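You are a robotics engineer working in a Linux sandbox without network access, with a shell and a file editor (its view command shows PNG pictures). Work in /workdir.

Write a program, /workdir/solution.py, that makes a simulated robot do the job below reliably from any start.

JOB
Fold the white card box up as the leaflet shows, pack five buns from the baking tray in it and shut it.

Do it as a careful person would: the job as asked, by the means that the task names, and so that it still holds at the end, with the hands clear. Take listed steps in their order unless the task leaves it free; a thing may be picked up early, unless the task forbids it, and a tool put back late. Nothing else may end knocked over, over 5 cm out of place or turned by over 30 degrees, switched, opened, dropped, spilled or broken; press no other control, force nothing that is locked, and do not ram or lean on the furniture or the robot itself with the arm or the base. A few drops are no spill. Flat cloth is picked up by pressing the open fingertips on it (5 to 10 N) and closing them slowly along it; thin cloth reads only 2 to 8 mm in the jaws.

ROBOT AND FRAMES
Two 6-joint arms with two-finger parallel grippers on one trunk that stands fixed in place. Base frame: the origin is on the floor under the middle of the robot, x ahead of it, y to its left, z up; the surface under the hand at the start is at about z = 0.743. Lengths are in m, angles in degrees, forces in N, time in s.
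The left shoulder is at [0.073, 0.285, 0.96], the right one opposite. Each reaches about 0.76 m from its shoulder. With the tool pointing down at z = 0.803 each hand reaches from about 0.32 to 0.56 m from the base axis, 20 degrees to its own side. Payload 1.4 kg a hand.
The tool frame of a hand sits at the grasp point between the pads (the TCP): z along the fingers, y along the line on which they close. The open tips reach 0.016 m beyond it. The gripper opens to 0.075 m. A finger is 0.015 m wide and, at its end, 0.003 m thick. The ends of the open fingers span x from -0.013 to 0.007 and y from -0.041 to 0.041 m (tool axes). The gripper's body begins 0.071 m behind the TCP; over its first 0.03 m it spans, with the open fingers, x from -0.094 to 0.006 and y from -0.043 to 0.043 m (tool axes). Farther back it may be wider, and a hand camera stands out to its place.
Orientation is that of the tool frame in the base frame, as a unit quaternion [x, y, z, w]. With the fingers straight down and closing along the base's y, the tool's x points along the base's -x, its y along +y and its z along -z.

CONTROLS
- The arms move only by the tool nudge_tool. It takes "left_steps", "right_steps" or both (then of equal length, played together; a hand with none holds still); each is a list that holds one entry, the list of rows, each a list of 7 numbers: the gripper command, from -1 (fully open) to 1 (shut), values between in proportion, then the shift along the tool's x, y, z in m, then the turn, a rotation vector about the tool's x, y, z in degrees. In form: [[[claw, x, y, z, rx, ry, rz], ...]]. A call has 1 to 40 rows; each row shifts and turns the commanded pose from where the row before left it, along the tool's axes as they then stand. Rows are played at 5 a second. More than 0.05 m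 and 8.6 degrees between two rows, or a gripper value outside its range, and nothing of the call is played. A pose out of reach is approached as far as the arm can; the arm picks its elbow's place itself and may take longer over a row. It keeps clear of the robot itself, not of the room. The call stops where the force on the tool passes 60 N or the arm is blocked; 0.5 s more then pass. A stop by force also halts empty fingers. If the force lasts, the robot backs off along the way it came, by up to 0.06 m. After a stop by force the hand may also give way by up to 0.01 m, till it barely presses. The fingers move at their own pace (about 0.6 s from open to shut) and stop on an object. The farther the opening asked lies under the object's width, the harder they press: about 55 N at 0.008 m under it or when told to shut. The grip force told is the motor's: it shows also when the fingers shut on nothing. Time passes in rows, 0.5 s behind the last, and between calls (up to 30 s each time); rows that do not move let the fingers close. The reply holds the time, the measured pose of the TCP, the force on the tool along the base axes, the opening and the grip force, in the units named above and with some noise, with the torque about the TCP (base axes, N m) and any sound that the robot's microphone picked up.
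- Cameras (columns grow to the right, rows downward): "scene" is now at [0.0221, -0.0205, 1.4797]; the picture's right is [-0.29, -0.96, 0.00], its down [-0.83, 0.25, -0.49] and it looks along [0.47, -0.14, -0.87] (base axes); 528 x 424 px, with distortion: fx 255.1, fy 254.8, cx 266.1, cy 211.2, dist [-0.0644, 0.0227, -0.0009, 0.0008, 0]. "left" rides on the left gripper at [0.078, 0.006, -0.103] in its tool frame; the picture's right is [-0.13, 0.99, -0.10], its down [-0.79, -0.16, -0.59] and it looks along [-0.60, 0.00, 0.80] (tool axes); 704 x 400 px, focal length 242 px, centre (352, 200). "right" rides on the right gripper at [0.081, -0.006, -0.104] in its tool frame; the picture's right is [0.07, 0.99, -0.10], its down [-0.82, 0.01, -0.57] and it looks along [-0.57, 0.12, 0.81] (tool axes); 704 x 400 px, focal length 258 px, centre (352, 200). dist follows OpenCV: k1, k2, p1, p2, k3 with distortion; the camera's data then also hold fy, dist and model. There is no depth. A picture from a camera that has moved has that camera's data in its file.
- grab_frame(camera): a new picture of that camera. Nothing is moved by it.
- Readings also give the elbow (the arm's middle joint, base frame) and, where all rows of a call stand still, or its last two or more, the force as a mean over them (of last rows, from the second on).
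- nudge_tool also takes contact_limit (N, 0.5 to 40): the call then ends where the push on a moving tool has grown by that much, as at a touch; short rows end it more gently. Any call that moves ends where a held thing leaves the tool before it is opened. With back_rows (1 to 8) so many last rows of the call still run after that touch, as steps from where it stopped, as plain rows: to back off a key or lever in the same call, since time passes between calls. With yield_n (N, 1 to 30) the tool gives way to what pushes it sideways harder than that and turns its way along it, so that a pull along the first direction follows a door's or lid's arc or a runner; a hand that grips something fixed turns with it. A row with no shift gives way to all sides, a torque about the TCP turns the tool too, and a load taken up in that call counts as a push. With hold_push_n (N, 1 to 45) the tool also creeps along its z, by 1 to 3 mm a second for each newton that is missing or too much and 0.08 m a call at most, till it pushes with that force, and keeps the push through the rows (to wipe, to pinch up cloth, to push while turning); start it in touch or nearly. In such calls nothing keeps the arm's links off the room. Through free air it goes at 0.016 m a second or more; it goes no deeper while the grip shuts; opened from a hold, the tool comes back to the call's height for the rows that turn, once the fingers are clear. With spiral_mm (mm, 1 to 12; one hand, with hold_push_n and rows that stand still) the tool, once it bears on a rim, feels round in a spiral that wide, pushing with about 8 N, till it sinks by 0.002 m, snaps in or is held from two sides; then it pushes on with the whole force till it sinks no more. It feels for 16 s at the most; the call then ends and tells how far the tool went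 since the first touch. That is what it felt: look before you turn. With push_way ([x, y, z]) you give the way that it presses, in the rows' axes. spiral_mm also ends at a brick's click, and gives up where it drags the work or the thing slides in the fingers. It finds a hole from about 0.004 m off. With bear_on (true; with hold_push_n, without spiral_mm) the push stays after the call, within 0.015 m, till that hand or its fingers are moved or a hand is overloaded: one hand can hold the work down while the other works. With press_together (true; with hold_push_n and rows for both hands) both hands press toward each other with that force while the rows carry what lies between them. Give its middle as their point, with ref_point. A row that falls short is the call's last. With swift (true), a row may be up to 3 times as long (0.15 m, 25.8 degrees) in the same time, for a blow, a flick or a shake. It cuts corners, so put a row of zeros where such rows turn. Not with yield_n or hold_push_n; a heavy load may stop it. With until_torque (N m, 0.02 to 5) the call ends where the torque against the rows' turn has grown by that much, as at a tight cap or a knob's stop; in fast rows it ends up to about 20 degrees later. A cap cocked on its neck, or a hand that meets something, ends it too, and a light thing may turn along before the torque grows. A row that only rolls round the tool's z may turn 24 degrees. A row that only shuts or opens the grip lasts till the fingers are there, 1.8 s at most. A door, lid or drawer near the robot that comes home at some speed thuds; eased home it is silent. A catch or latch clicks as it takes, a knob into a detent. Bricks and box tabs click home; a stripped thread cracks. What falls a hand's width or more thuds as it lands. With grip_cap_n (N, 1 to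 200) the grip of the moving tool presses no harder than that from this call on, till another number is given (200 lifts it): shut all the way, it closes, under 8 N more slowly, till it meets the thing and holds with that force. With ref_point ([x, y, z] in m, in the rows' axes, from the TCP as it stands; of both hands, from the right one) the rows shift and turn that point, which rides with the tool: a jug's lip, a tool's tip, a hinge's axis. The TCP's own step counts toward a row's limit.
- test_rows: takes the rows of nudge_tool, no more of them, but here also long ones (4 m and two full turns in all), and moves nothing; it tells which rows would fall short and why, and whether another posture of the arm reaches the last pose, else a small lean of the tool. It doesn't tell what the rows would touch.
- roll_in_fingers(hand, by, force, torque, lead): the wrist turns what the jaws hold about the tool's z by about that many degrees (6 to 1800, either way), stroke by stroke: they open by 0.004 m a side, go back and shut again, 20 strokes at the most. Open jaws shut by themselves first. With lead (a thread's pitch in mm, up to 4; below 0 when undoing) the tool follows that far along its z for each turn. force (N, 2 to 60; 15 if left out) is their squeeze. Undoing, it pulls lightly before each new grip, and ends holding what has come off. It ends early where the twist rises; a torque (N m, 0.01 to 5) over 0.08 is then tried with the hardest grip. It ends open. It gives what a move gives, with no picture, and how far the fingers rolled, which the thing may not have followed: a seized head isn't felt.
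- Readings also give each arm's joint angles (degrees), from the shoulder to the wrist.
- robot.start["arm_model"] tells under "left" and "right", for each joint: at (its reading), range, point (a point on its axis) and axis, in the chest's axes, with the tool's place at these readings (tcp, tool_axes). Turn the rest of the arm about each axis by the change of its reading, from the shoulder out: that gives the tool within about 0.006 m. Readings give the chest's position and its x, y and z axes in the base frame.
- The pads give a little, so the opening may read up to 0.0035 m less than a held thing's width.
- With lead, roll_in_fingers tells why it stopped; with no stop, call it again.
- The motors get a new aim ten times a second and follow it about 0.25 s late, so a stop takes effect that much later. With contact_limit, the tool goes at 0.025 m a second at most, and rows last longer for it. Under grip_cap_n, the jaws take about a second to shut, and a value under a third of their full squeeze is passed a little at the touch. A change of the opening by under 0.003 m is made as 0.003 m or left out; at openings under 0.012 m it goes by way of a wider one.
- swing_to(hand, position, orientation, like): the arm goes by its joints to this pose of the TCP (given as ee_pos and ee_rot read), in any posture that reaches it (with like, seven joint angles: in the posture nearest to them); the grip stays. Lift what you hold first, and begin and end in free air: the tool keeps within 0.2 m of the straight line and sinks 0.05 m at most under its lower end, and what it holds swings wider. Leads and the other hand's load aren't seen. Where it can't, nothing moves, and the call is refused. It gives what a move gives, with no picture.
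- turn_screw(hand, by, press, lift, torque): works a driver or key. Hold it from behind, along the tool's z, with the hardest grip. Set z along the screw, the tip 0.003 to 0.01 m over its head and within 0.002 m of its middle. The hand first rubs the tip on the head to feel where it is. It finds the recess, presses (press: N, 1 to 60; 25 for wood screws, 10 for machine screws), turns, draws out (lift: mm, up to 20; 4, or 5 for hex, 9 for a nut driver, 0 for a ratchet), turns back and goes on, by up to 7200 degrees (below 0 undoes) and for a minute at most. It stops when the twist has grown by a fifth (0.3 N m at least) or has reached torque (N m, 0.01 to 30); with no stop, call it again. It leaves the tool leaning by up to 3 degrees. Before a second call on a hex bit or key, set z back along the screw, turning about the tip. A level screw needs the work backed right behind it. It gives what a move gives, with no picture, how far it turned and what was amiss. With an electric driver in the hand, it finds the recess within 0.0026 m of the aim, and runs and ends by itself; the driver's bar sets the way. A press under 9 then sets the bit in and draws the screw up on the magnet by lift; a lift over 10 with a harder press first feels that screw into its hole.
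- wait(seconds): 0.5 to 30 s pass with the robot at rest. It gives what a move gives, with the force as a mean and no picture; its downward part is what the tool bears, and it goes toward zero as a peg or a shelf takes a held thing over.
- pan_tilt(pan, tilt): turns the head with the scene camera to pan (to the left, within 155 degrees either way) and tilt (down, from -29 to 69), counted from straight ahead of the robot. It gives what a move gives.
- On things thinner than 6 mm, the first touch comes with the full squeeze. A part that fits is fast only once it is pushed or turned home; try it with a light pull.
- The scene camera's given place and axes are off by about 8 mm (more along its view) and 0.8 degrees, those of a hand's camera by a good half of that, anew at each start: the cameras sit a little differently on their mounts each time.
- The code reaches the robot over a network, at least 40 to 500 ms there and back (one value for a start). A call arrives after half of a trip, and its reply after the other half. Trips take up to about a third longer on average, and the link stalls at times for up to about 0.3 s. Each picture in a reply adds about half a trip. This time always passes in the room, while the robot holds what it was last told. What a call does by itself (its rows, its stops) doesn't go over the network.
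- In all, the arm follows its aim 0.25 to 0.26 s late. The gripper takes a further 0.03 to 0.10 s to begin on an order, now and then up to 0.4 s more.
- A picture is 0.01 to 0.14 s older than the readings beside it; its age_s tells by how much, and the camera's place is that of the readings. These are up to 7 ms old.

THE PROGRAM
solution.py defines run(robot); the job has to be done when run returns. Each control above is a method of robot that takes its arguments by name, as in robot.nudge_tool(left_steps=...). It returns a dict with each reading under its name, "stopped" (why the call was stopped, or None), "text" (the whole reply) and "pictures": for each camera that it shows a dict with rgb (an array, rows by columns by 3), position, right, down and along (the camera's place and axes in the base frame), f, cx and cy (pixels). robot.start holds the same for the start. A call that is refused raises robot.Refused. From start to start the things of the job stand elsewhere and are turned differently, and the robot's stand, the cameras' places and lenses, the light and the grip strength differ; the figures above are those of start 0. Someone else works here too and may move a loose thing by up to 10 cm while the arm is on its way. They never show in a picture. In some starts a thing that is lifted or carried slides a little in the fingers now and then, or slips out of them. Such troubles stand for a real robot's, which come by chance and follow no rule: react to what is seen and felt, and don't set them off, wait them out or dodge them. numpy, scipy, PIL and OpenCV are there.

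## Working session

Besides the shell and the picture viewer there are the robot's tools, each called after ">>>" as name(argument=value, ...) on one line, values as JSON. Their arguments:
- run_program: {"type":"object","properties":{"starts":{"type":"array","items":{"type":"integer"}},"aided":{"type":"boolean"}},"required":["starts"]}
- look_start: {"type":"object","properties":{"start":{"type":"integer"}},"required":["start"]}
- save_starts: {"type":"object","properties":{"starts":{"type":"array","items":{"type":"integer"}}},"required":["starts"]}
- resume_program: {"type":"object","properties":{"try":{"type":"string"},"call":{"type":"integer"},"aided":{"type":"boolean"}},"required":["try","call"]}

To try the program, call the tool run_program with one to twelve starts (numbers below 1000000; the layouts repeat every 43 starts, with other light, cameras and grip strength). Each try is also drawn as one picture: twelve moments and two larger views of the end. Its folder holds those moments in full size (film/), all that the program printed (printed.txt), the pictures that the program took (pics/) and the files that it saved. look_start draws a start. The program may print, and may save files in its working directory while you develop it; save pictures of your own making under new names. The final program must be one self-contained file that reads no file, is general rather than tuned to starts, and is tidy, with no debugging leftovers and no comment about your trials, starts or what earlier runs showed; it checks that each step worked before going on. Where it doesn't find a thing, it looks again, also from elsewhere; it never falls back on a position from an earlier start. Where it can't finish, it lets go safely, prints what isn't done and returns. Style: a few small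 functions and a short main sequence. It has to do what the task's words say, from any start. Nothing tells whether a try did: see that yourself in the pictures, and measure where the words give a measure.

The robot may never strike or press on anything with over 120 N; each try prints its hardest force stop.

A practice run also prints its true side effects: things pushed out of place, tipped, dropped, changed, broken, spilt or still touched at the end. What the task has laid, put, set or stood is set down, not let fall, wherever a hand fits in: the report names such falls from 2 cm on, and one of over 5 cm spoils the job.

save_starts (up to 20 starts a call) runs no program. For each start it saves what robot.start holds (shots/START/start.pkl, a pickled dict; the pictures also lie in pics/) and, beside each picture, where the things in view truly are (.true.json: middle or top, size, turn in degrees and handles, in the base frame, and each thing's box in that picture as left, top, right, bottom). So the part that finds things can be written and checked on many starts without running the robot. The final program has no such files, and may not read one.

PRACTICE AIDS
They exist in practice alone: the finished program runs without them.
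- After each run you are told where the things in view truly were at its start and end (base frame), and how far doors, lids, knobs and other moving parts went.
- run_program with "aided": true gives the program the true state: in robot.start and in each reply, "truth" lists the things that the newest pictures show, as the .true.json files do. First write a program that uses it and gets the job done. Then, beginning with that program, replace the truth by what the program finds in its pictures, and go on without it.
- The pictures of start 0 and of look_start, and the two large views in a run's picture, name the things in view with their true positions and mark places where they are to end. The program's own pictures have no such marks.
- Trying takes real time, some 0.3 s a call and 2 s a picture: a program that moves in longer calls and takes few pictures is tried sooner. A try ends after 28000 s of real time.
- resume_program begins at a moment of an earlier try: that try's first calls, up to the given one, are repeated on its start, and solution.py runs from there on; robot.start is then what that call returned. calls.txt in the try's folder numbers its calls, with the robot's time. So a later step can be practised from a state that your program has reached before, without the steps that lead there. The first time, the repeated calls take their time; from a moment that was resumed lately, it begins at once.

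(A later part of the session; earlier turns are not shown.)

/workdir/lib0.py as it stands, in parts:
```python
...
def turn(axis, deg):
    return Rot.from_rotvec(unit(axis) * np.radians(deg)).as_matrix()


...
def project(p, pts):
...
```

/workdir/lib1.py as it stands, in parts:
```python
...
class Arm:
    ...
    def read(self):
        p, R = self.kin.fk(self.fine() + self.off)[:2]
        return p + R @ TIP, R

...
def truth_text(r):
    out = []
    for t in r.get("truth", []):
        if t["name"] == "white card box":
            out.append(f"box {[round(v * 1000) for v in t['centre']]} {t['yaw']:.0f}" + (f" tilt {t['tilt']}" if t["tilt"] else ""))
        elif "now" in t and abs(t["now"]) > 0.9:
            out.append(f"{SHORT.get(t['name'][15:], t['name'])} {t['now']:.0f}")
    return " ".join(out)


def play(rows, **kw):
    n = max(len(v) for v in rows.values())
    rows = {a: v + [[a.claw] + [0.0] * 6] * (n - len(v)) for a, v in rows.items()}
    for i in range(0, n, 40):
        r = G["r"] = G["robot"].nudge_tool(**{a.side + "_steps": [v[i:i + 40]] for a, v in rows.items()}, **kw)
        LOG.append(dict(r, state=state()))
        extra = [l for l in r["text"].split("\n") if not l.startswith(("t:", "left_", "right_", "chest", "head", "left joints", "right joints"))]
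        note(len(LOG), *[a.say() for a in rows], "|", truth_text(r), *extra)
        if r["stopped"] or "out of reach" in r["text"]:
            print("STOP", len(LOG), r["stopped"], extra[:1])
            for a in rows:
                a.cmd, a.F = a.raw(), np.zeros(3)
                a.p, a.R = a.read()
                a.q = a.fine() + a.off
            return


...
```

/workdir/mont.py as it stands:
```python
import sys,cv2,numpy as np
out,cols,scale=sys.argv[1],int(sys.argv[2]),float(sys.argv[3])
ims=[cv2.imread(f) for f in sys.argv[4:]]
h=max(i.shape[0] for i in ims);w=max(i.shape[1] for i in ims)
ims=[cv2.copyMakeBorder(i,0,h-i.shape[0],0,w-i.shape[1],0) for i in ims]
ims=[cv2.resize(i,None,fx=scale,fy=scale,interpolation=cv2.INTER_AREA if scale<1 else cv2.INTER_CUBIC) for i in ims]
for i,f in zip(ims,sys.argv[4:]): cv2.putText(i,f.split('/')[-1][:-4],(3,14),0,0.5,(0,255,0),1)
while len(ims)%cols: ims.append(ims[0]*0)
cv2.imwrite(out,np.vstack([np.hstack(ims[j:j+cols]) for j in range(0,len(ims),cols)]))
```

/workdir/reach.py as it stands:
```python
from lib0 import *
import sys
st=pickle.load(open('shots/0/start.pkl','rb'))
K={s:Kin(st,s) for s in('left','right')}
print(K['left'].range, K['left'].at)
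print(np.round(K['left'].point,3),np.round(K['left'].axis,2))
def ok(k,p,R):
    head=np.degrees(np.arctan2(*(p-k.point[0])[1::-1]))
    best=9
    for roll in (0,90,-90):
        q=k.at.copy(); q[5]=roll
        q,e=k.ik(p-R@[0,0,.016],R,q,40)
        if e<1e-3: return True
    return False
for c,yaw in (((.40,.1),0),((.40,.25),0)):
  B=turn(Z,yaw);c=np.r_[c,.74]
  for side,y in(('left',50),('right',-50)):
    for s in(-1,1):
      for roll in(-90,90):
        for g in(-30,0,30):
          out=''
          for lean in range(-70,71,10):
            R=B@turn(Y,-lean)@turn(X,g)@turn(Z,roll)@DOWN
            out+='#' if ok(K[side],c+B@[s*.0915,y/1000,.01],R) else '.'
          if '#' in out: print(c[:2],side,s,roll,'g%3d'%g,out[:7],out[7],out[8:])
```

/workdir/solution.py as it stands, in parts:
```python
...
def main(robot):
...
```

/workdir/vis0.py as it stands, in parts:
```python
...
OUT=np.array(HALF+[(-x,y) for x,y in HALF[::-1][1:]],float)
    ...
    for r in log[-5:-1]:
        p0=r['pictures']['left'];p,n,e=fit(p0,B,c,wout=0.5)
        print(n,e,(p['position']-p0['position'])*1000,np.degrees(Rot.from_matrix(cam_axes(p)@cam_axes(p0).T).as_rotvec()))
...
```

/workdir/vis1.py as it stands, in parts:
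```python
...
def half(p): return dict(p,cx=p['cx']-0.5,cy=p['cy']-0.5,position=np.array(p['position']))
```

```bash
cd /workdir; for s in 23; do cut -c1-150 runs/013_start$s/notes.txt; done; head -16 runs/013_start13/notes.txt | cut -c1-150;  head -13 runs/013_start15/notes.txt | cut -c1-150; paste -s runs/013_start23/calls.txt | sed 's/nudge_tool//g'; python3 mont.py v/a.png 3 0.8 runs/013_start23/film/*{03,06,09}*.png; ls runs/013_start23/film
```

```text
1 r at [-118.5 -547.9  214.4] err [-1.9  0.8  1.9] F [ 0.1  0.2 -1.1] w 74.9 | box [410, 100, 749] 1
2 l at [-29.2  57.8  82.3] err [ 0.8 -2.2  2.3] F [ 0.4 -0.3 -1.5] w 74.9 | box [410, 100, 749] 1
3 snap left 16
fit 297 0.4 [-0.7 -0.7  0.5] [ 2.4 -0.8  2.5]
4 l at [100.8  89.   80.9] err [ 0.8 -1.   0.9] F [ 0.1  0.2 -0.3] w 74.9 | box [410, 100, 749] 1
5 snap left 16
fit 282 0.4 [-2.3 -3.2  2.7] [ 2.5 -0.5  1.7]
off [ 1.3  0.2 -0.4  0.5  2.7  3.1] 3.780301762555906
6 l at [108.1  49.9  24.7] err [ 0.7 -0.1  2.3] F [-0.   0.1 -0.6] w 74.9 | box [410, 100, 749] 1
7 snap left 16
fit 161 0.11 [1.8 8.7 1.7] [-0.6 -0.3  0.2]
8 l at [108.4  51.2   0.8] err [ 0.9  1.2 -0.3] F [ -0.5  -1.2 -22. ] w 74.5 | box [410, 100, 749] 1
9 l at [111.   50.5   0.1] err [ 3.5  0.5 -0.9] F [ -0.3  -1.3 -21.8] w 59.3 | box [412, 100, 749] 1
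10 l at [88.3 50.   9.5] err [-10.2  -0.  -14.2] F [  0.5   0.1 -20.5] w 24.7 | box [401, 100, 749] 0 Rs 17
11 l at [68.3 49.9 64.3] err [ 0.8 -0.1 -0.6] F [-1.5  0.3  1. ] w 74.9 | box [402, 100, 749] 0 Rs 17
12 l at [109.4  49.2  25.8] err [ 2.  -0.8  3.4] F [ 0.2  0.1 -1.2] w 74.9 | box [402, 100, 749] 0 Rs 17
13 l at [109.2  50.1   0.5] err [ 1.7  0.1 -0.5] F [ -0.3  -1.1 -22. ] w 74.5 | box [402, 100, 749] 0 Rs 17
14 l at [111.1  50.2   0.2] err [ 3.6  0.2 -0.8] F [ -0.4  -1.2 -21.8] w 57.0 | box [405, 100, 749] 0 Rs 17
15 l at [93.4 52.3 14.1] err [-6.6  2.3 -8.6] F [  1.1  -0.1 -21.1] w 41.4 | box [396, 100, 749] -1 Rs 70
16 l at [70.5 48.8 62.2] err [ 0.7 -1.2 -2.7] F [-2.5 -0.1  1.6] w 74.9 | box [396, 100, 749] -1 Rs 34
17 l at [115.7  48.9  19.1] err [ 5.4 -1.1 -2.3] F [ 0.4 -0.3 -0.5] w 39.9 | box [396, 100, 749] -1 Rs 34
18 l at [114.8  45.2  33.2] err [15.5 -4.8  2.7] F [-0.4  0.1 -1.3] w 7.6 | box [392, 98, 749] -2 Rs 49
19 l at [99.8 45.9 42.1] err [ 8.3 -4.1 10.6] F [ 0.2  0.9 -3.3] w 4.9 | box [391, 98, 749] -1 Rs 72
20 l at [150.1  35.5  66.2] err [ 31.3 -14.5 -10.5] F [0.1 0.  0.4] w 60.4 | box [398, 93, 749] -2 Rs 38
21 l at [127.6  46.3  16.4] err [11.  -3.7 -4.9] F [ 0.2 -0.  -0.2] w 40.3 | box [398, 93, 749] -2 Rs 36
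22 l at [114.1  42.5  37.2] err [14.8 -7.5  6.7] F [-0.6  0.5 -2.2] w 2.7 | box [415, 91, 749] -2 Rs 80
23 l at [89.  41.1 37.4] err [ 7.8 -8.9  7.7] F [ 0.5  1.6 -1.8] w 2.3 | box [407, 88, 750] -1 tilt 1 Rs 110
24 l at [90.2 48.2 76.3] err [-1.3 -1.8 -5.2] F [-0.2 -0.   1.6] w 60.4 | box [395, 86, 749] 1 Rs 55
25 l at [124.1  45.   26.4] err [14.1 -5.  -1.1] F [ 0.2 -0.4 -1. ] w 40.3 | box [395, 86, 749] 1 Rs 55
26 l at [98.7 49.  34.6] err [-0.6 -1.   4.1] F [-0.1  0.6 -1.1] w 2.3 | box [397, 88, 749] 1 Rs 78
27 l at [77.  42.6 29.7] err [ 4.7 -7.4  5.2] F [ 0.5  1.3 -0.4] w 2.3 | box [401, 81, 749] 2 Rs 129
28 l at [66.1 49.6 74.8] err [ 1.9 -0.4 -1.8] F [-0.5  0.   1.1] w 60.0 | box [389, 82, 749] 2 Rs 65
29 l at [102.5  51.2  31.5] err [-2.3  1.2  0.9] F [-0.5 -0.1  0.1] w 40.3 | box [389, 82, 749] 2 Rs 65
30 l at [129.4  36.4  36.4] err [ 30.2 -13.6   5.9] F [-1.6  0.6 -2.3] w 2.3 | box [422, 76, 749] 1 Rs 83
31 l at [73.1 42.3 27.6] err [ 7.6 -7.7 11.1] F [-1.3  0.8 -1. ] w 4.6 | box [400, 76, 750] 5 tilt 1 Rs 142 RB -11 RF -11 Ls 1
32 l at [41.6 48.8 60.9] err [ 1.5 -1.2 -1.8] F [-1.8  0.   1.9] w 60.0 | box [381, 77, 749] 6 Rs 76 Ls 1
33 l at [39.2 50.4 88.3] err [-0.9  0.4 -4.5] F [-2.1 -0.1  2.2] w 60.0 | box [381, 77, 749] 6 Rs 76 Ls 1
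1 r at [  50.1 -617.   222.7] err [-0.7 -2.1  0.2] F [0.  0.6 0. ] w 74.9 | box [370, 163, 739] -11
2 l at [-29.1  60.2  82.2] err [0.9 0.2 2.2] F [-0.  -0.3 -1.4] w 74.9 | box [370, 163, 739] -11
3 snap left 16
fit 316 0.33 [-0.6  1.8 -0.8] [-0.7  1.5 -0.2]
4 l at [100.3  89.4  81.1] err [ 0.3 -0.6  1.1] F [-0.1  0.3 -0.3] w 74.9 | box [370, 163, 739] -11
5 snap left 16
fit 291 0.32 [-1.1 -0.9 -0. ] [-0.2  1.6 -0.1]
off [-0.3  0.9 -1.3  1.7 -0.8 -0.4] 3.02464503311209
6 l at [107.2  50.3  24.4] err [-0.2  0.3  2. ] F [-0.2  0.2 -0.5] w 74.9 | box [370, 163, 739] -11
7 snap left 16
fit 141 0.16 [ 3.7 10.3  1.9] [-0.1  0.2  0.2]
8 l at [107.4  50.9  -0.2] err [-0.1  0.9 -1.3] F [  0.2   0.2 -21.5] w 74.6 | box [370, 163, 739] -11
9 l at [110.   49.4  -0.5] err [ 2.6 -0.6 -1.5] F [  0.1   0.2 -21.4] w 64.1 | box [373, 162, 739] -11
10 l at [88.3 46.5 15.4] err [ -6.9  -3.5 -10.1] F [ -0.7   0.8 -19.4] w 44.6 | box [357, 166, 739] -12 Rs 51
11 l at [63.4 49.5 65.5] err [ 0.7 -0.5  0.6] F [-0.1  0.1  0.6] w 74.9 | box [357, 166, 739] -12 Rs 29
12 l at [111.1  50.6  18.2] err [-0.7  0.6 -0.8] F [ 0.3 -0.2  0.1] w 40.1 | box [357, 166, 739] -12 Rs 29
1 r at [ -63.5 -645.   216.7] err [-0.9 -1.9 -1.8] F [0.2 0.7 1.3] w 75.1 | box [338, 195, 743] 2
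2 l at [-28.2  59.3  79.2] err [ 1.8 -0.7 -0.8] F [-0.3 -0.1  0.9] w 75.1 | box [338, 195, 743] 2
3 snap left 16
fit 277 0.27 [-0.  -1.1  0.4] [ 0.1 -0.6 -3. ]
4 l at [100.4  89.4  80.8] err [ 0.4 -0.6  0.8] F [ 0.1  0.2 -0.4] w 75.1 | box [338, 195, 743] 2
5 snap left 16
fit 206 0.3 [ 1.1 -6.5  1.2] [ 0.1 -0.5 -3.2]
off [ 0.9 -0.5  0.5 -0.4  0.  -2.1] 1.2802641267941666
6 l at [108.   49.4  24.3] err [ 0.6 -0.6  1.9] F [-0.2  0.2 -0.6] w 75.1 | box [338, 195, 743] 2
7 snap left 16
fit 160 0.22 [0.3 2.1 0.2] [ 0.  -0.3  0.1]
8 l at [107.6  48.4   1. ] err [ 0.2 -1.6 -0.1] F [ -0.3  -0.5 -22. ] w 74.5 | box [338, 195, 743] 2
9 l at [108.3  49.3   0.8] err [ 0.9 -0.7 -0.2] F [ -0.4  -0.6 -21.8] w 67.2 | box [341, 196, 743] 2
1 2.3 s 	2 4.0 s 	3 4.3 s grab_frame	4 7.1 s 	5 7.3 s grab_frame	6 9.7 s 	7 9.9 s grab_frame	8 12.9 s 	9 19.2 s 	10 22.7 s 	11 25.0 s 	12 28.4 s 	13 31.1 s 	14 38.0 s 	15 41.0 s 	16 43.3 s 	17 46.8 s 	18 48.8 s 	19 50.4 s 	20 53.4 s 	21 55.0 s 	22 57.0 s 	23 59.0 s 	24 61.9 s 	25 63.7 s 	26 66.0 s 	27 68.4 s 	28 71.3 s 	29 73.7 s 	30 76.0 s 	31 79.7 s 	32 82.6 s 	33 88.4 s 
00_0s.png
01_7s.png
02_19s.png
03_25s.png
04_31s.png
05_43s.png
06_49s.png
07_62s.png
08_68s.png
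09_74s.png
10_88s.png
11_89s.png
```

```bash
cd /workdir && cat > top.py <<'E'
from lib0 import *
from vis0 import OUT
import json,glob
ims=[]
for s in range(43):
    st=pickle.load(open(f'shots/{s}/start.pkl','rb'))
    th={}
    for f in glob.glob(f'shots/{s}/pics/*.true.json'):
        d=json.load(open(f))
        for t in (d if isinstance(d,list) else d['things']): th[t['name']]=t
    b=th['white card box'];z=b['centre'][2]
    res=0.005
    xs=np.arange(0.9,0.05,-res);ys=np.arange(0.8,-0.55,-res)
    P=np.stack([*np.meshgrid(xs,ys,indexing='ij'),np.full((len(xs),len(ys)),z)],-1)
    p=st['pictures']['scene']
    uv=project(p,P).reshape(len(xs),len(ys),2).astype(np.float32)
    im=cv2.remap(p['rgb'][...,::-1].copy(),uv[...,0],uv[...,1],1)
    px=lambda q:np.c_[(0.8-q[:,1])/res,(0.9-q[:,0])/res].astype(np.int32)
    o=np.c_[OUT,0*OUT[:,0]]/1000@turn(Z,b['yaw']).T+b['centre']
    cv2.polylines(im,[px(o)],1,(255,0,0))
    cv2.polylines(im,[px(np.array([[.3,.8],[.3,-.55]]))],0,(0,255,0))
    cv2.putText(im,str(s),(2,14),0,.5,(0,255,255),2)
    ims.append(im)
ims+=[im*0]*2
cv2.imwrite('v/a.png',np.vstack([np.hstack(ims[i:i+5]) for i in range(0,45,5)]))
E
python3 top.py
```

```text
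(no output)
```

View /workdir/v/a.png

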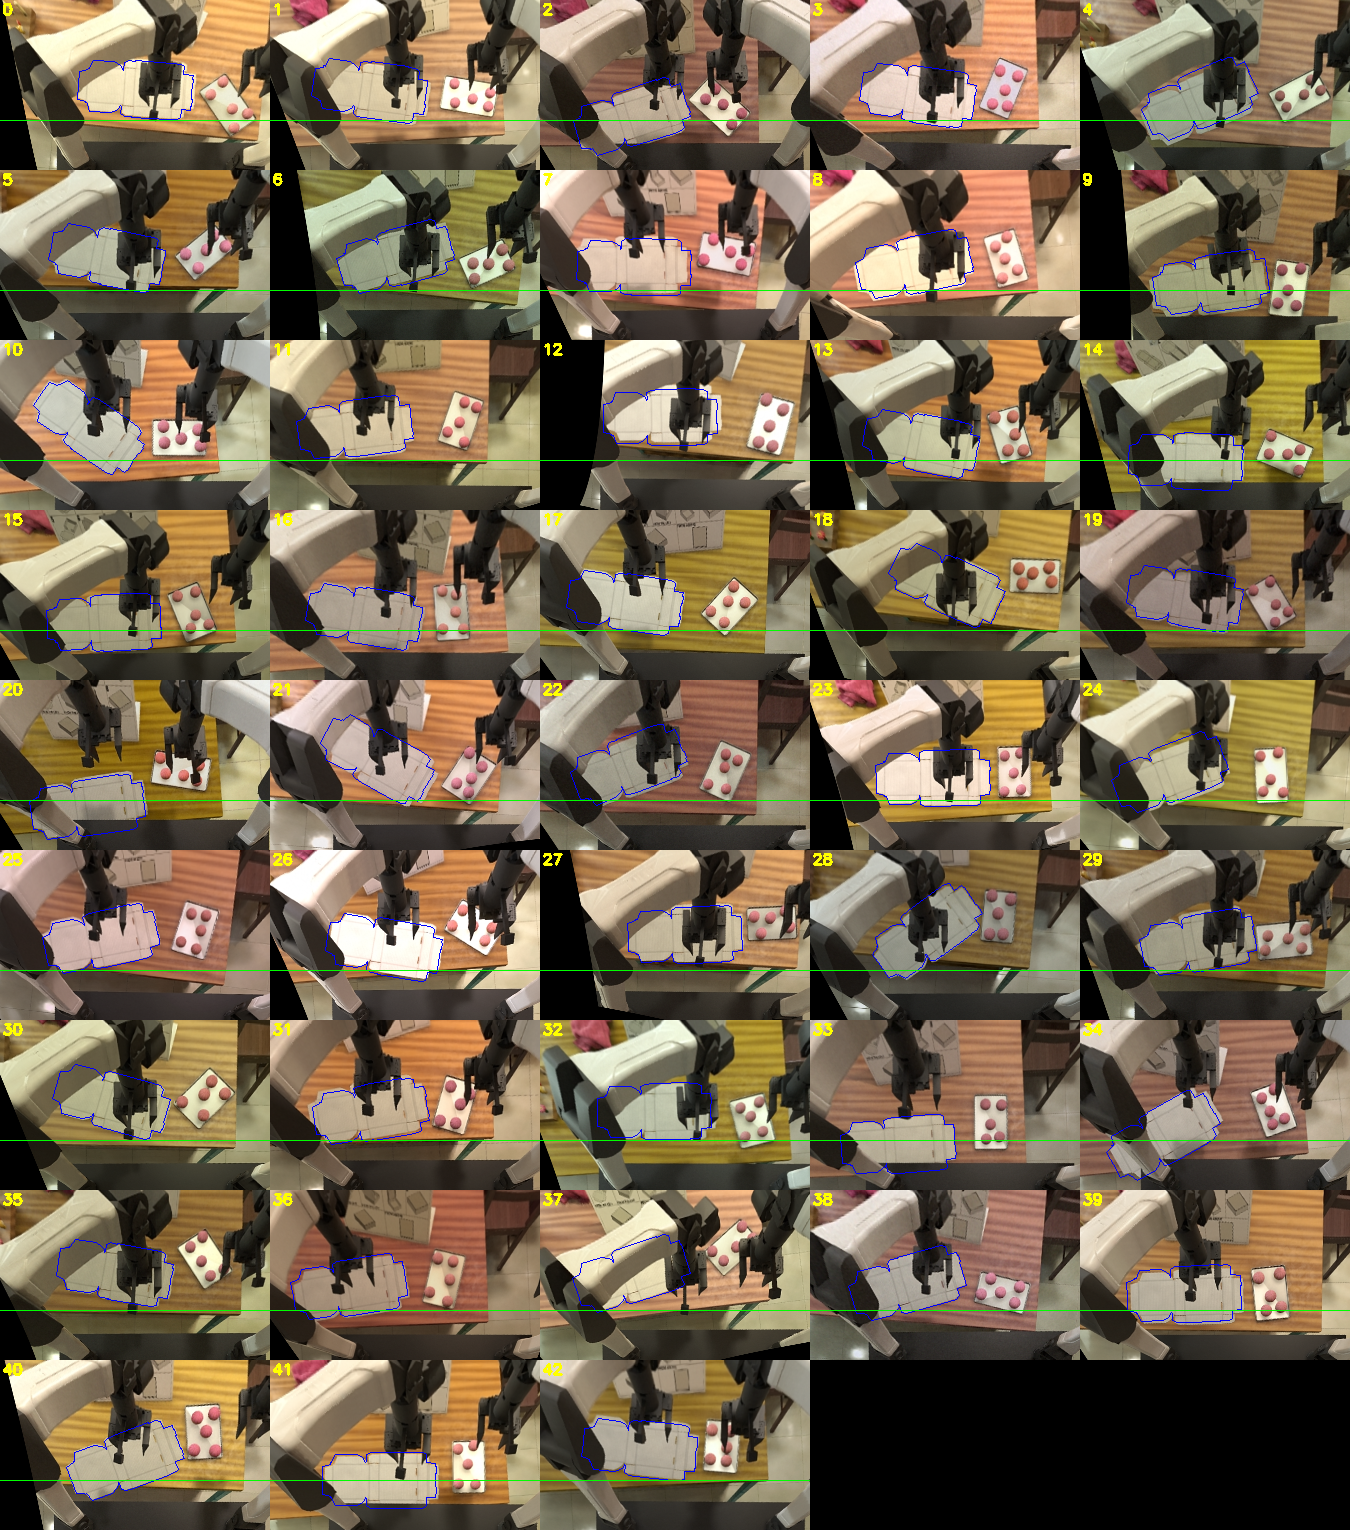

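```bash
cd /workdir && mkdir -p old && mv e[1-7].py cal1.py cal2.py cal.pkl lib1.py mk.py reach.py old/ && cat > core.py <<'E'
import math

import cv2
import numpy as np
from numpy.linalg import inv, norm
from scipy.ndimage import map_coordinates
from scipy.optimize import least_squares
from scipy.spatial.transform import Rotation

# ---------------------------------------------------------------- frames (4 x 4, mm, degrees)

X, Y, Z = 0, 1, 2


def shift(x=0.0, y=0.0, z=0.0):
    frame = np.eye(4)
    frame[:3, 3] = x, y, z
    return frame


def turn(axis, angle):
    frame = np.eye(4)
    i, j = (axis + 1) % 3, (axis + 2) % 3
    c, s = math.cos(math.radians(angle)), math.sin(math.radians(angle))
    frame[i, i], frame[i, j], frame[j, i], frame[j, j] = c, -s, s, c
    return frame


def twist(frame):
    """A frame as six numbers: its shift and its rotation vector."""
    return np.r_[frame[:3, 3], Rotation.from_matrix(frame[:3, :3]).as_rotvec(degrees=True)]


def untwist(six):
    frame = shift(*six[:3])
    frame[:3, :3] = Rotation.from_rotvec(six[3:6], degrees=True).as_matrix()
    return frame


def carry(frame, points):
    return np.asarray(points, float) @ frame[:3, :3].T + frame[:3, 3]


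# ---------------------------------------------------------------- the box

def mirrored(half):
    return half + [(-x, y) for x, y in half[::-1]]


def flipped(outline):
    return [(-x, y) for x, y in outline[::-1]]


FRONT_EAR = [(47.5, 0), (47.5, 36.8), (36.5, 58.4), (1.5, 58.4), (1.5, 0)]
BACK_EAR = [(47.5, 0), (47.5, 35.8), (36.5, 55.8), (1.5, 55.8), (1.5, 0)]
WING = [(174.7, 0), (158.7, 40.5), (53.7, 40.5), (23.7, 25.5), (9.2, 13), (5.7, 0)]
SIDE = mirrored([(93.2, 0), (93.2, 49.5)])

# Panel: parent, place of its crease on the parent (x, y, heading), outline.
# A panel's x runs along its crease, its y away from the crease, its z out of its inner face.
PANELS = {
    "base": (None, (0, 0, 0), mirrored([(91.5, -96.5), (91.5, 96.5)])),
    "left side": ("base", (-91.5, 0, 90), SIDE),
    "right side": ("base", (91.5, 0, -90), SIDE),
    "left front ear": ("left side", (-93.2, 0, 90), FRONT_EAR),
    "right front ear": ("right side", (93.2, 0, -90), flipped(FRONT_EAR)),
    "left back ear": ("left side", (93.2, 0, -90), flipped(BACK_EAR)),
    "right back ear": ("right side", (-93.2, 0, 90), BACK_EAR),
    "front wall": ("base", (0, -96.5, 180), mirrored([(90, 0), (88, 49)])),
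    "wall top": ("front wall", (0, 49, 0), mirrored([(88, 0), (88, 6.7)])),
    "inner wall": ("wall top", (0, 6.7, 0), mirrored([(88, 0), (86, 45.7), (69, 45.7), (67, 48.7), (35, 48.7), (33, 45.7)])),
    "back wall": ("base", (0, 96.5, 0), mirrored([(90, 0), (88, 49.8)])),
    "lid": ("back wall", (0, 49.8, 0), mirrored([(87, 0), (87, 182.3)])),
    "left lid wing": ("lid", (-87, 0, 90), WING),
    "right lid wing": ("lid", (87, 0, -90), flipped(WING)),
    "lid flap": ("lid", (0, 182.3, 0), mirrored([(81, 0), (70, 40.4)])),
}


class Box:
    """Where the box is (the middle of its base) and how far each crease is folded."""

    def __init__(self, pose):
        self.pose = pose
        self.angles = dict.fromkeys(PANELS, 0.0)

    def crease(self, name):
        parent, (x, y, heading), _ = PANELS[name]
        return (self.panel(parent) if parent else self.pose) @ shift(x, y) @ turn(Z, heading)

    def panel(self, name):
        return self.crease(name) @ turn(X, self.angles[name])


def depth(name):
    return max(y for _, y in PANELS[name][2])


# ---------------------------------------------------------------- the arms

OPEN = 75
TOOL = shift(z=16) @ turn(Y, 180)  # the TCP in a hand's frame, which lies between the tips, z up the fingers
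STIFFNESS = np.radians([80e3, 80e3, 80e3, 10e3, 10e3, 10e3]) * np.pi / 180
UPPER_ARM, FOREARM, ELBOW_CRANK = 264.0, 252.3, 13.8


class Failed(Exception):
    pass


class Arm:
    def __init__(self, robot, side):
        model = robot.start["arm_model"][side]
        self.robot, self.side, self.reply = robot, side, robot.start
        self.foot = shift(*1000 * np.add(model["point"][0], robot.start["chest position"])[:2], 1000 * robot.start["chest position"][2])
        self.limits = np.delete(model["range"], 2, axis=0)
        self.offsets = np.zeros(6)
        self.queue = []
        self.width = self.opening()
        self.settle()

    def settle(self):
        self.sent, self.aim, self.push = self.reading(), self.pose(), np.zeros(3)

    def opening(self):
        return 1000 * self.reply[self.side + "_gripper_width"]

    def reading(self):
        tcp = shift(*np.multiply(1000, self.reply[self.side + "_ee_pos"]))
        tcp[:3, :3] = Rotation.from_quat(self.reply[self.side + "_ee_rot"]).as_matrix()
        return tcp @ inv(TOOL)

    def pose(self):
        return self.forward(self.joints(self.reading()) + self.offsets)

    def forward(self, q):
        elbow = self.foot @ turn(Z, -q[0]) @ shift(20) @ turn(Y, q[1]) @ shift(z=UPPER_ARM)
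        wrist = elbow @ turn(Y, q[2] - ELBOW_CRANK) @ shift(z=FOREARM) @ turn(Y, q[3] + ELBOW_CRANK - 180)
        return wrist @ shift(z=-74) @ turn(X, q[4] - 90) @ turn(Z, q[5]) @ shift(-44, 0, -182.7)

    def joints(self, pose):
        wrist = inv(self.foot) @ pose @ shift(44, 0, 182.7)
        swing = -math.degrees(math.atan2(wrist[Y, 3], wrist[X, 3]))
        wrist = turn(Z, swing) @ wrist
        pitch = math.atan2(wrist[X, Z], wrist[Z, Z])
        out, up = wrist[X, 3] + 74 * math.sin(pitch) - 20, wrist[Z, 3] + 74 * math.cos(pitch)
        bend = math.acos(np.clip((out ** 2 + up ** 2 - UPPER_ARM ** 2 - FOREARM ** 2) / (2 * UPPER_ARM * FOREARM), -1, 1))
        rise = math.atan2(out, up) - math.atan2(FOREARM * math.sin(bend), UPPER_ARM + FOREARM * math.cos(bend))
        q = np.degrees([rise, bend, pitch - rise - bend, -math.asin(wrist[Y, Z]), math.atan2(wrist[Y, X], wrist[Y, Y])])
        return np.r_[swing, q + [0, ELBOW_CRANK, 180 - ELBOW_CRANK, 90, 0]]

    def ease(self, poses):
        """Degrees by which the joints stay clear of their ends, and of a stretched elbow, over these poses."""
        q = np.array([self.joints(pose) - self.offsets for pose in poses])
        return min((q - self.limits[:, 0]).min(), (self.limits[:, 1] - q).min(), (q[:, 2].min() - 35) / 2)

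    def to(self, pose=None, width=None, push=(0, 0, 0), step=30, rows=1):
        """Queue a straight move. The soft joints are aimed beyond the pose so that the tips exert `push` (N)."""
        start, before = self.aim, self.push
        self.aim, self.push = start if pose is None else pose, np.array(push, float)
        self.width = self.width if width is None else width
        way = twist(inv(start) @ self.aim)
        rows = math.ceil(max(rows, norm(way[:3]) / step, norm(way[3:]) / 8, norm(self.push - before) / 6))
        for part in np.arange(1, rows + 1) / rows:
            goal = start @ untwist(way * part)
            if self.ease([goal]) < -3:
                raise Failed(f"the {self.side} arm can't reach its work")
            q = self.joints(goal)
            levers = np.array([self.forward(q + nudge)[:3, 3] - goal[:3, 3] for nudge in np.eye(6)])
            self.send(self.forward(q - self.offsets + levers @ (before + part * (self.push - before)) / STIFFNESS))
        return self

    def send(self, pose):
        way = twist(inv(self.sent @ TOOL) @ pose @ TOOL)
        if norm(way[:3]) > 49 or norm(way[3:]) > 8.5:
            self.send(self.sent @ TOOL @ untwist(way / 2) @ inv(TOOL))
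            return self.send(pose)
        claw = np.clip(1 - 2 * self.width / OPEN, -1, 1)
        self.queue.append([float(v) for v in (claw, *way[:3] / 1000, *way[3:])])
        self.sent = pose

    def go(self, grip=200):
        """Play what is queued, squeezing with at most `grip` N."""
        rows, self.queue = self.queue, []
        for i in range(0, len(rows), 40):
            self.reply = self.robot.nudge_tool(**{self.side + "_steps": [rows[i:i + 40]]}, grip_cap_n=grip)
            if self.reply["stopped"] or "out of reach" in self.reply["text"]:
                self.settle()
                raise Failed(f"the {self.side} arm was stopped on its way")
E
cat > dev.py <<'E'


import pickle, base64, traceback
np.set_printoptions(precision=1, suppress=True, linewidth=170)
RESUME = None
G = {}
SHORT = {"left side": "Ls", "right side": "Rs", "left front ear": "LF", "right front ear": "RF", "left back ear": "LB", "right back ear": "RB", "front wall": "fw", "wall top": "wt", "inner wall": "iw", "back wall": "bw", "lid": "lid", "left lid wing": "Lw", "right lid wing": "Rw", "lid flap": "fl"}
LONG = {v: k for k, v in SHORT.items()}
TRUE = {}


def note(*a):
    with open("notes.txt", "a") as f:
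        print(*a, file=f)


def take_truth(r):
    for t in r.get("truth", []):
        if t["name"].startswith("white card box"):
            TRUE[t["name"][15:]] = t
    TRUE["now"] = {t["name"][15:] for t in r.get("truth", [])}


def true_box():
    c = np.array(TRUE[""]["centre"]) * 1000
    a = TRUE[""]["yaw"]
    piv = {"front wall": -90, "back wall": 90, "left side": 180, "right side": 0}
    ds = [np.angle(complex(*(np.array(TRUE[k]["pivot"]) * 1000 - c)[:2]) * np.exp(-1j * np.radians(a + v))) for k, v in piv.items() if k in TRUE["now"]]
    box = Box(shift(*c) @ turn(Z, a + np.degrees(np.mean(ds + [0]))))
    for k in SHORT:
        if k in TRUE:
            box.angles[k] = TRUE[k]["now"]
    return box


def truth_text():
    if "" not in TRUE:
        return ""
    t = TRUE[""]
    out = f"box {' '.join(str(round(v * 1000)) for v in t['centre'])} {t['yaw']:.0f}" + (f" tilt {t['tilt']}" if t["tilt"] else "")
    return out + "".join(f" {s}{'' if k in TRUE['now'] else '?'}{TRUE[k]['now']:.0f}" for k, s in SHORT.items() if k in TRUE and abs(TRUE[k]["now"]) > 1.5)


class Spy:
    def __init__(self, robot):
        self.real, self.start, self.Refused, self.log = robot, dict(robot.start), robot.Refused, []
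        self.n0 = 0
        if RESUME:
            self.start = dict(RESUME["start"], **robot.start)
            TRUE.update(RESUME["true"])
            self.n0 = RESUME["n"]
        self.last = self.start
        take_truth(robot.start)

    def state(self):
        out = {k: {n: v for n, v in o.__dict__.items() if n not in ("robot", "queue", "reply")} for k, o in G.items()}
        return pickle.dumps(dict(out, n=self.n0 + len(self.log), true=TRUE, start={k: v for k, v in dict(self.start, **self.last).items() if k not in ("pictures", "truth")}))

    def __getattr__(self, name):
        def call(**kw):
            r = getattr(self.real, name)(**kw)
            take_truth(r) if "truth" in r else 0
            self.log.append(dict(r, call=name))
            words = [self.n0 + len(self.log), name[:4]]
            if "left_ee_pos" in r:
                self.last = r
            else:
                self.log[-1] = dict(self.last, **self.log[-1])
            for side in ("left", "right"):
                if side + "_steps" in kw and name == "nudge_tool" and side in G:
                    a = G[side]
                    a.reply = r
                    B = true_box().pose if "" in TRUE else G["box"].pose if "box" in G else np.eye(4)
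                    p, g = inv(B) @ a.pose(), inv(B) @ a.aim
                    words[1:] = [f"{r['t']:.0f}s", side[0], np.round(p[:3, 3]).astype(int), "err", np.round(np.r_[(p - g)[:3, 3], twist(p @ inv(g))[3:]]).astype(int), f"w {a.opening():.1f}/{a.width:.0f}"]
            extra = [l for l in r.get("text", "").split("\n") if not l.startswith(("t:", "left_", "right_", "chest", "head", "left joints", "right joints"))]
            note(*words, "|", truth_text(), *(extra if name != "grab_frame" else []))
            self.log[-1]["state"] = self.state()
            return r
        return call

    def mark(self, text=""):
        if self.log:
            self.log[-1]["state"] = self.state()
        print(self.n0 + len(self.log), text, truth_text())
        note("##", text)


def run(robot):
    spy = Spy(robot)
    G["left"], G["right"] = Arm(spy, "left"), Arm(spy, "right")
    G["box"] = Box(np.eye(4))
    if RESUME:
        for k in G:
            G[k].__dict__.update(RESUME[k])
    try:
        main(spy, G["left"], G["right"])
    except Exception:
        print(traceback.format_exc()[-900:])
    finally:
        pickle.dump(spy.log, open("log.pkl", "wb"))


def true_calibrate(arm, poses):
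    """old outline fit against the true box"""
    obs, cam = [], None
    for pose in poses:
        arm.to(pose, OPEN, step=45).go()
        p = OLD["half"](arm.robot.grab_frame(camera=arm.side)["pictures"][arm.side])
        t = arm.reading() @ TOOL
        if cam is None:
            cam = OLD["tips"](p, t[:3, 3] / 1000, t[:3, :3])[0]
        p["position"] = p["position"] + t[:3, :3] @ cam
        B = true_box().pose
        q, n, e = OLD["fit"](p, B[:3, :3], (B[:3, 3] + [0, 0, 1.5]) / 1000)
        fr = lambda p: np.r_[np.c_[OLD["cam_axes"](p), p["position"] * 1000], [[0, 0, 0, 1]]]
        obs.append((arm.joints(arm.reading()), fr(q) @ inv(fr(p)) @ arm.reading()))
    res = lambda off: np.concatenate([off / 2] + [twist(inv(h) @ arm.forward(q + off)) / [2, 2, 2, .35, .35, .35] for q, h in obs])
    r = least_squares(res, arm.offsets)
    arm.aim = arm.forward(arm.joints(arm.aim) - arm.offsets + r.x)
    arm.offsets = r.x
    note("offsets", r.x, r.cost)
E
cat > mk.py <<'E'
import sys,pickle,base64
files=[a for a in sys.argv[1:] if a.endswith('.py')];rest=[a for a in sys.argv[1:] if not a.endswith('.py')]
src=''.join(open(f).read() for f in ['core.py']+files[:-1]+['dev.py',files[-1]])
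if 'true_calibrate' in open(files[-1]).read(): src+='\nOLD={}\nexec(%r,OLD)\n'%(open('lib0.py').read()+open('vis1.py').read())
if rest:
    log=pickle.load(open(f'runs/{rest[0]}/log.pkl','rb'))
    st=[l['state'] for l in log if pickle.loads(l['state'])['n']==int(rest[1])][0]
    src+='\nRESUME=pickle.loads(base64.b64decode(%r))\n'%base64.b64encode(st)
open('solution.py','w').write(src)
compile(src,'s','exec')
E
cat > t1.py <<'E'
from core import *
import pickle,lib0
class R: start=pickle.load(open('shots/0/start.pkl','rb'))
np.set_printoptions(precision=1,suppress=True)
log=pickle.load(open('runs/013_start23/log.pkl','rb'))
a=Arm(R,'left')
for l in log[::4]:
    a.reply=l
    q=a.joints(a.reading());print(q,q-np.delete(l['left_joint angles'],2),twist(inv(a.forward(q))@a.reading()))
import time;t=time.time();a.settle();a.to(a.aim@shift(0,0,30),rows=20,push=(0,0,-10));print(time.time()-t,(a.sent-a.aim)[:3,3])
print(log[8]['text'])
E
python3 t1.py
```

```text
[45.2 19.  86.6 74.2 90.2 45. ] [ 0. -0. -0.  0.  0.  0.] [ 0. -0.  0.  0.  0. -0.]
[ 18.8  51.2  61.7  66.9  89.8 -70.7] [-0.   0.  -0.1  0.1 -0.  -0. ] [ 0. -0. -0. -0. -0.  0.]
[ 22.   68.2  48.4  65.4  86.2 -68.8] [-0.   0.1 -0.2  0.1 -0.1  0.1] [ 0.  0.  0. -0.  0.  0.]
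[ 22.5  65.5  53.5  63.2  85.8 -69.1] [-0.  -0.1  0.1 -0.  -0.1 -0. ] [ 0. -0. -0. -0.  0. -0.]
[ 21.3  78.7  23.4  86.   82.  -72.1] [ 0.  -0.1  0.1  0.1 -0.   0. ] [ 0. -0.  0. -0.  0. -0.]
[ 21.8  79.7  21.2  83.4  81.7 -72.5] [ 0.  -0.1  0.3 -0.1 -0.1  0. ] [ 0. -0.  0. -0. -0. -0.]
[ 22.2  79.9  18.6  86.7  81.4 -69.2] [ 0.   0.3 -0.7  0.4 -0.  -0. ] [-0. -0.  0. -0.  0.  0.]
[ 23.1  74.9  28.8  86.6  81.1 -67.5] [ 0.  -0.4  0.7 -0.4  0.   0.1] [ 0.  0.  0. -0.  0.  0.]
[ 40.5  19.7 126.7   2.4 113.3 -57.2] [ 0.1 -0.1  0.1  0.1  0.1  0. ] [-0.  0.  0. -0. -0.  0.]
0.007223606109619141 [-36.8  12.9 -40.7]
t: 19.2
left_ee_pos: [0.5227, 0.1458, 0.76]
left_ee_rot: [0.711, 0.702, -0.037, -0.003]
left_force: [2.9, -0.5, 23.5]
left_mean force: [1.07, 0.04, 21.96]
left_ft_torque: [0.19, 0.65, 0.07]
left_gripper_width: 0.0593
left_grasp_force: 19.3
left_joint angles: [22.0, 68.1, 0.0, 48.6, 65.3, 86.3, -68.9]
left_elbow: [0.3061, 0.2011, 1.0581]
right_ee_pos: [0.2985, -0.4492, 0.978]
right_ee_rot: [0.002, 1.0, -0.002, -0.002]
right_force: [-1.1, 0.5, -1.3]
right_mean force: [-1.23, 0.76, -0.71]
right_ft_torque: [-0.05, 0.05, 0.01]
right_gripper_width: 0.0749
right_grasp_force: 0.0
right_joint angles: [-27.7, 10.4, 0.0, 93.6, 76.0, 90.3, -27.5]
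right_elbow: [0.1199, -0.332, 1.22]
left joints allow a turn about the tool's z of: [40.0, -190.0]
chest position: [-0.0003, -0.0002, 0.96]
chest axes: [[1.0, 0.0, 0.0003], [0.0, 1.0, 0.0001], [-0.0003, -0.0001, 1.0]]
head pan, tilt: [-6.9, 60.6]
```

```bash
cd /workdir && cat > fold0.py <<'E'


PRESS = (0, 0, -20)


def stance(spot, tilt, width):
    """The hand with one tip planted on a spot, tilted about that tip."""
    return spot @ turn(X, tilt) @ shift(0, width / 2)


def best_way(arm, poses, leans=(0,)):
    ways = [turn(Y, lean) @ turn(Z, roll) for lean in leans for roll in (0, 180)]
    return max(ways, key=lambda way: min(8, arm.ease([pose @ way for pose in poses])))


def travel(arm, pose, width=OPEN, height=90):
    top = G["box"].pose[2, 3] + height
    arm.to(shift(z=max(0, top - arm.aim[2, 3])) @ arm.aim)
    over = shift(z=max(0, top - pose[2, 3])) @ pose
    a, b = arm.joints(arm.aim), arm.joints(over)
    for part in np.linspace(0, 1, 2 + int(abs(b - a).max() / 8))[1:]:
        arm.to(arm.forward(a + part * (b - a)), width, step=45)
    return arm.to(pose)


def lever(arm, box, name, along, goal, most=30, inside=None, hold=0, grip=18, reach=None, start=None, cont=False):
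    reach = reach or depth(name)
    start = box.angles[name] if start is None else start
    sin, cos = lambda a: math.sin(math.radians(a)), lambda a: math.cos(math.radians(a))
    inside = inside or min(70 - reach * cos(start), reach + 6)
    spot = box.crease(name) @ shift(along, -inside, 1.5)
    way = best_way(arm, [stance(spot, -3, OPEN), stance(spot, most, OPEN), stance(spot, most, 20)], (0, 10, -10, 20, -20))
    travel(arm, stance(spot, -3, OPEN) @ shift(z=12) @ way, height=15 if cont else 90)
    arm.to(stance(spot, -3, OPEN) @ way, step=6).to(push=PRESS).go()
    for tilt in [-3] * 4 + list(np.linspace(0, most, 6)):
        slant = math.degrees(math.asin(min(0.9, sin(start) + inside * sin(tilt) / reach)))
        width = inside * cos(tilt) + reach * cos(slant)
        arm.to(stance(spot, tilt, width) @ way, width - 7, PRESS)
    if slant > 50:
        for angle in np.linspace(tilt + slant, goal, 7):
            slant = angle - tilt
            width = 1.5 + (inside * cos(tilt) + reach * cos(slant) if slant < 90 else inside * sin(angle) / sin(slant))
            arm.to(stance(spot, tilt, width) @ way, width - 2, PRESS)
    arm.go(grip)
    text = f"{name} from {start:.0f} a {inside:.0f} w {arm.opening():.0f}/{width:.0f} peak {TRUE[name]['now']:.0f}"
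    if goal > 165 and slant > 50:
        arm.to(stance(spot, 8, 24) @ way, 24, PRESS, rows=3).to(stance(spot, -3, 24) @ way, 24, PRESS).go()
        text += f" flat {TRUE[name]['now']:.0f}"
        arm.to(stance(spot, tilt, width) @ way, width, PRESS)
    if hold:
        arm.to(push=PRESS, rows=5 * hold).go(grip)
    for width in np.linspace(width, OPEN, 5)[1:]:
        arm.to(stance(spot, tilt, width) @ way, width, PRESS)
    arm.to(stance(spot, 5, OPEN) @ way).to(shift(z=12) @ arm.aim).go()
    arm.robot.mark(text)
E
cat > e8.py <<'E'


def main(robot, L, R):
    G["box"] = box = true_box()
    R.to(shift(300, -450, 950)).go()
    true_calibrate(L, [box.pose @ shift(-30, 30, 90) @ turn(Z, -20), box.pose @ shift(70, 150, 110) @ turn(Z, -90)])
    def again(name, along, goal, **kw):
        for k in range(7):
            G["box"] = box = true_box()
            if box.angles[name] > goal * 0.44:
                break
            lever(L, box, name, along, goal if box.angles[name] > 45 else min(goal, 130), cont=k, **kw)
    if box.pose[1, 3] < 200:
        again("right side", 30, 130)
        lever(L, true_box(), "right side", 30, 130, hold=20, cont=1)
        lever(L, true_box(), "right side", 30, 170, cont=1)
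        again("left side", 0, 170)
    else:
        again("right lid wing", -100, 170)
        again("left lid wing", 100, 170)
        again("lid flap", 0, 170)
    travel(L, box.pose @ shift(0, 80, 130) @ turn(Z, -45)).go()
    robot.grab_frame(camera="left")
E
python3 mk.py fold0.py e8.py
```

```text
(no output)
```

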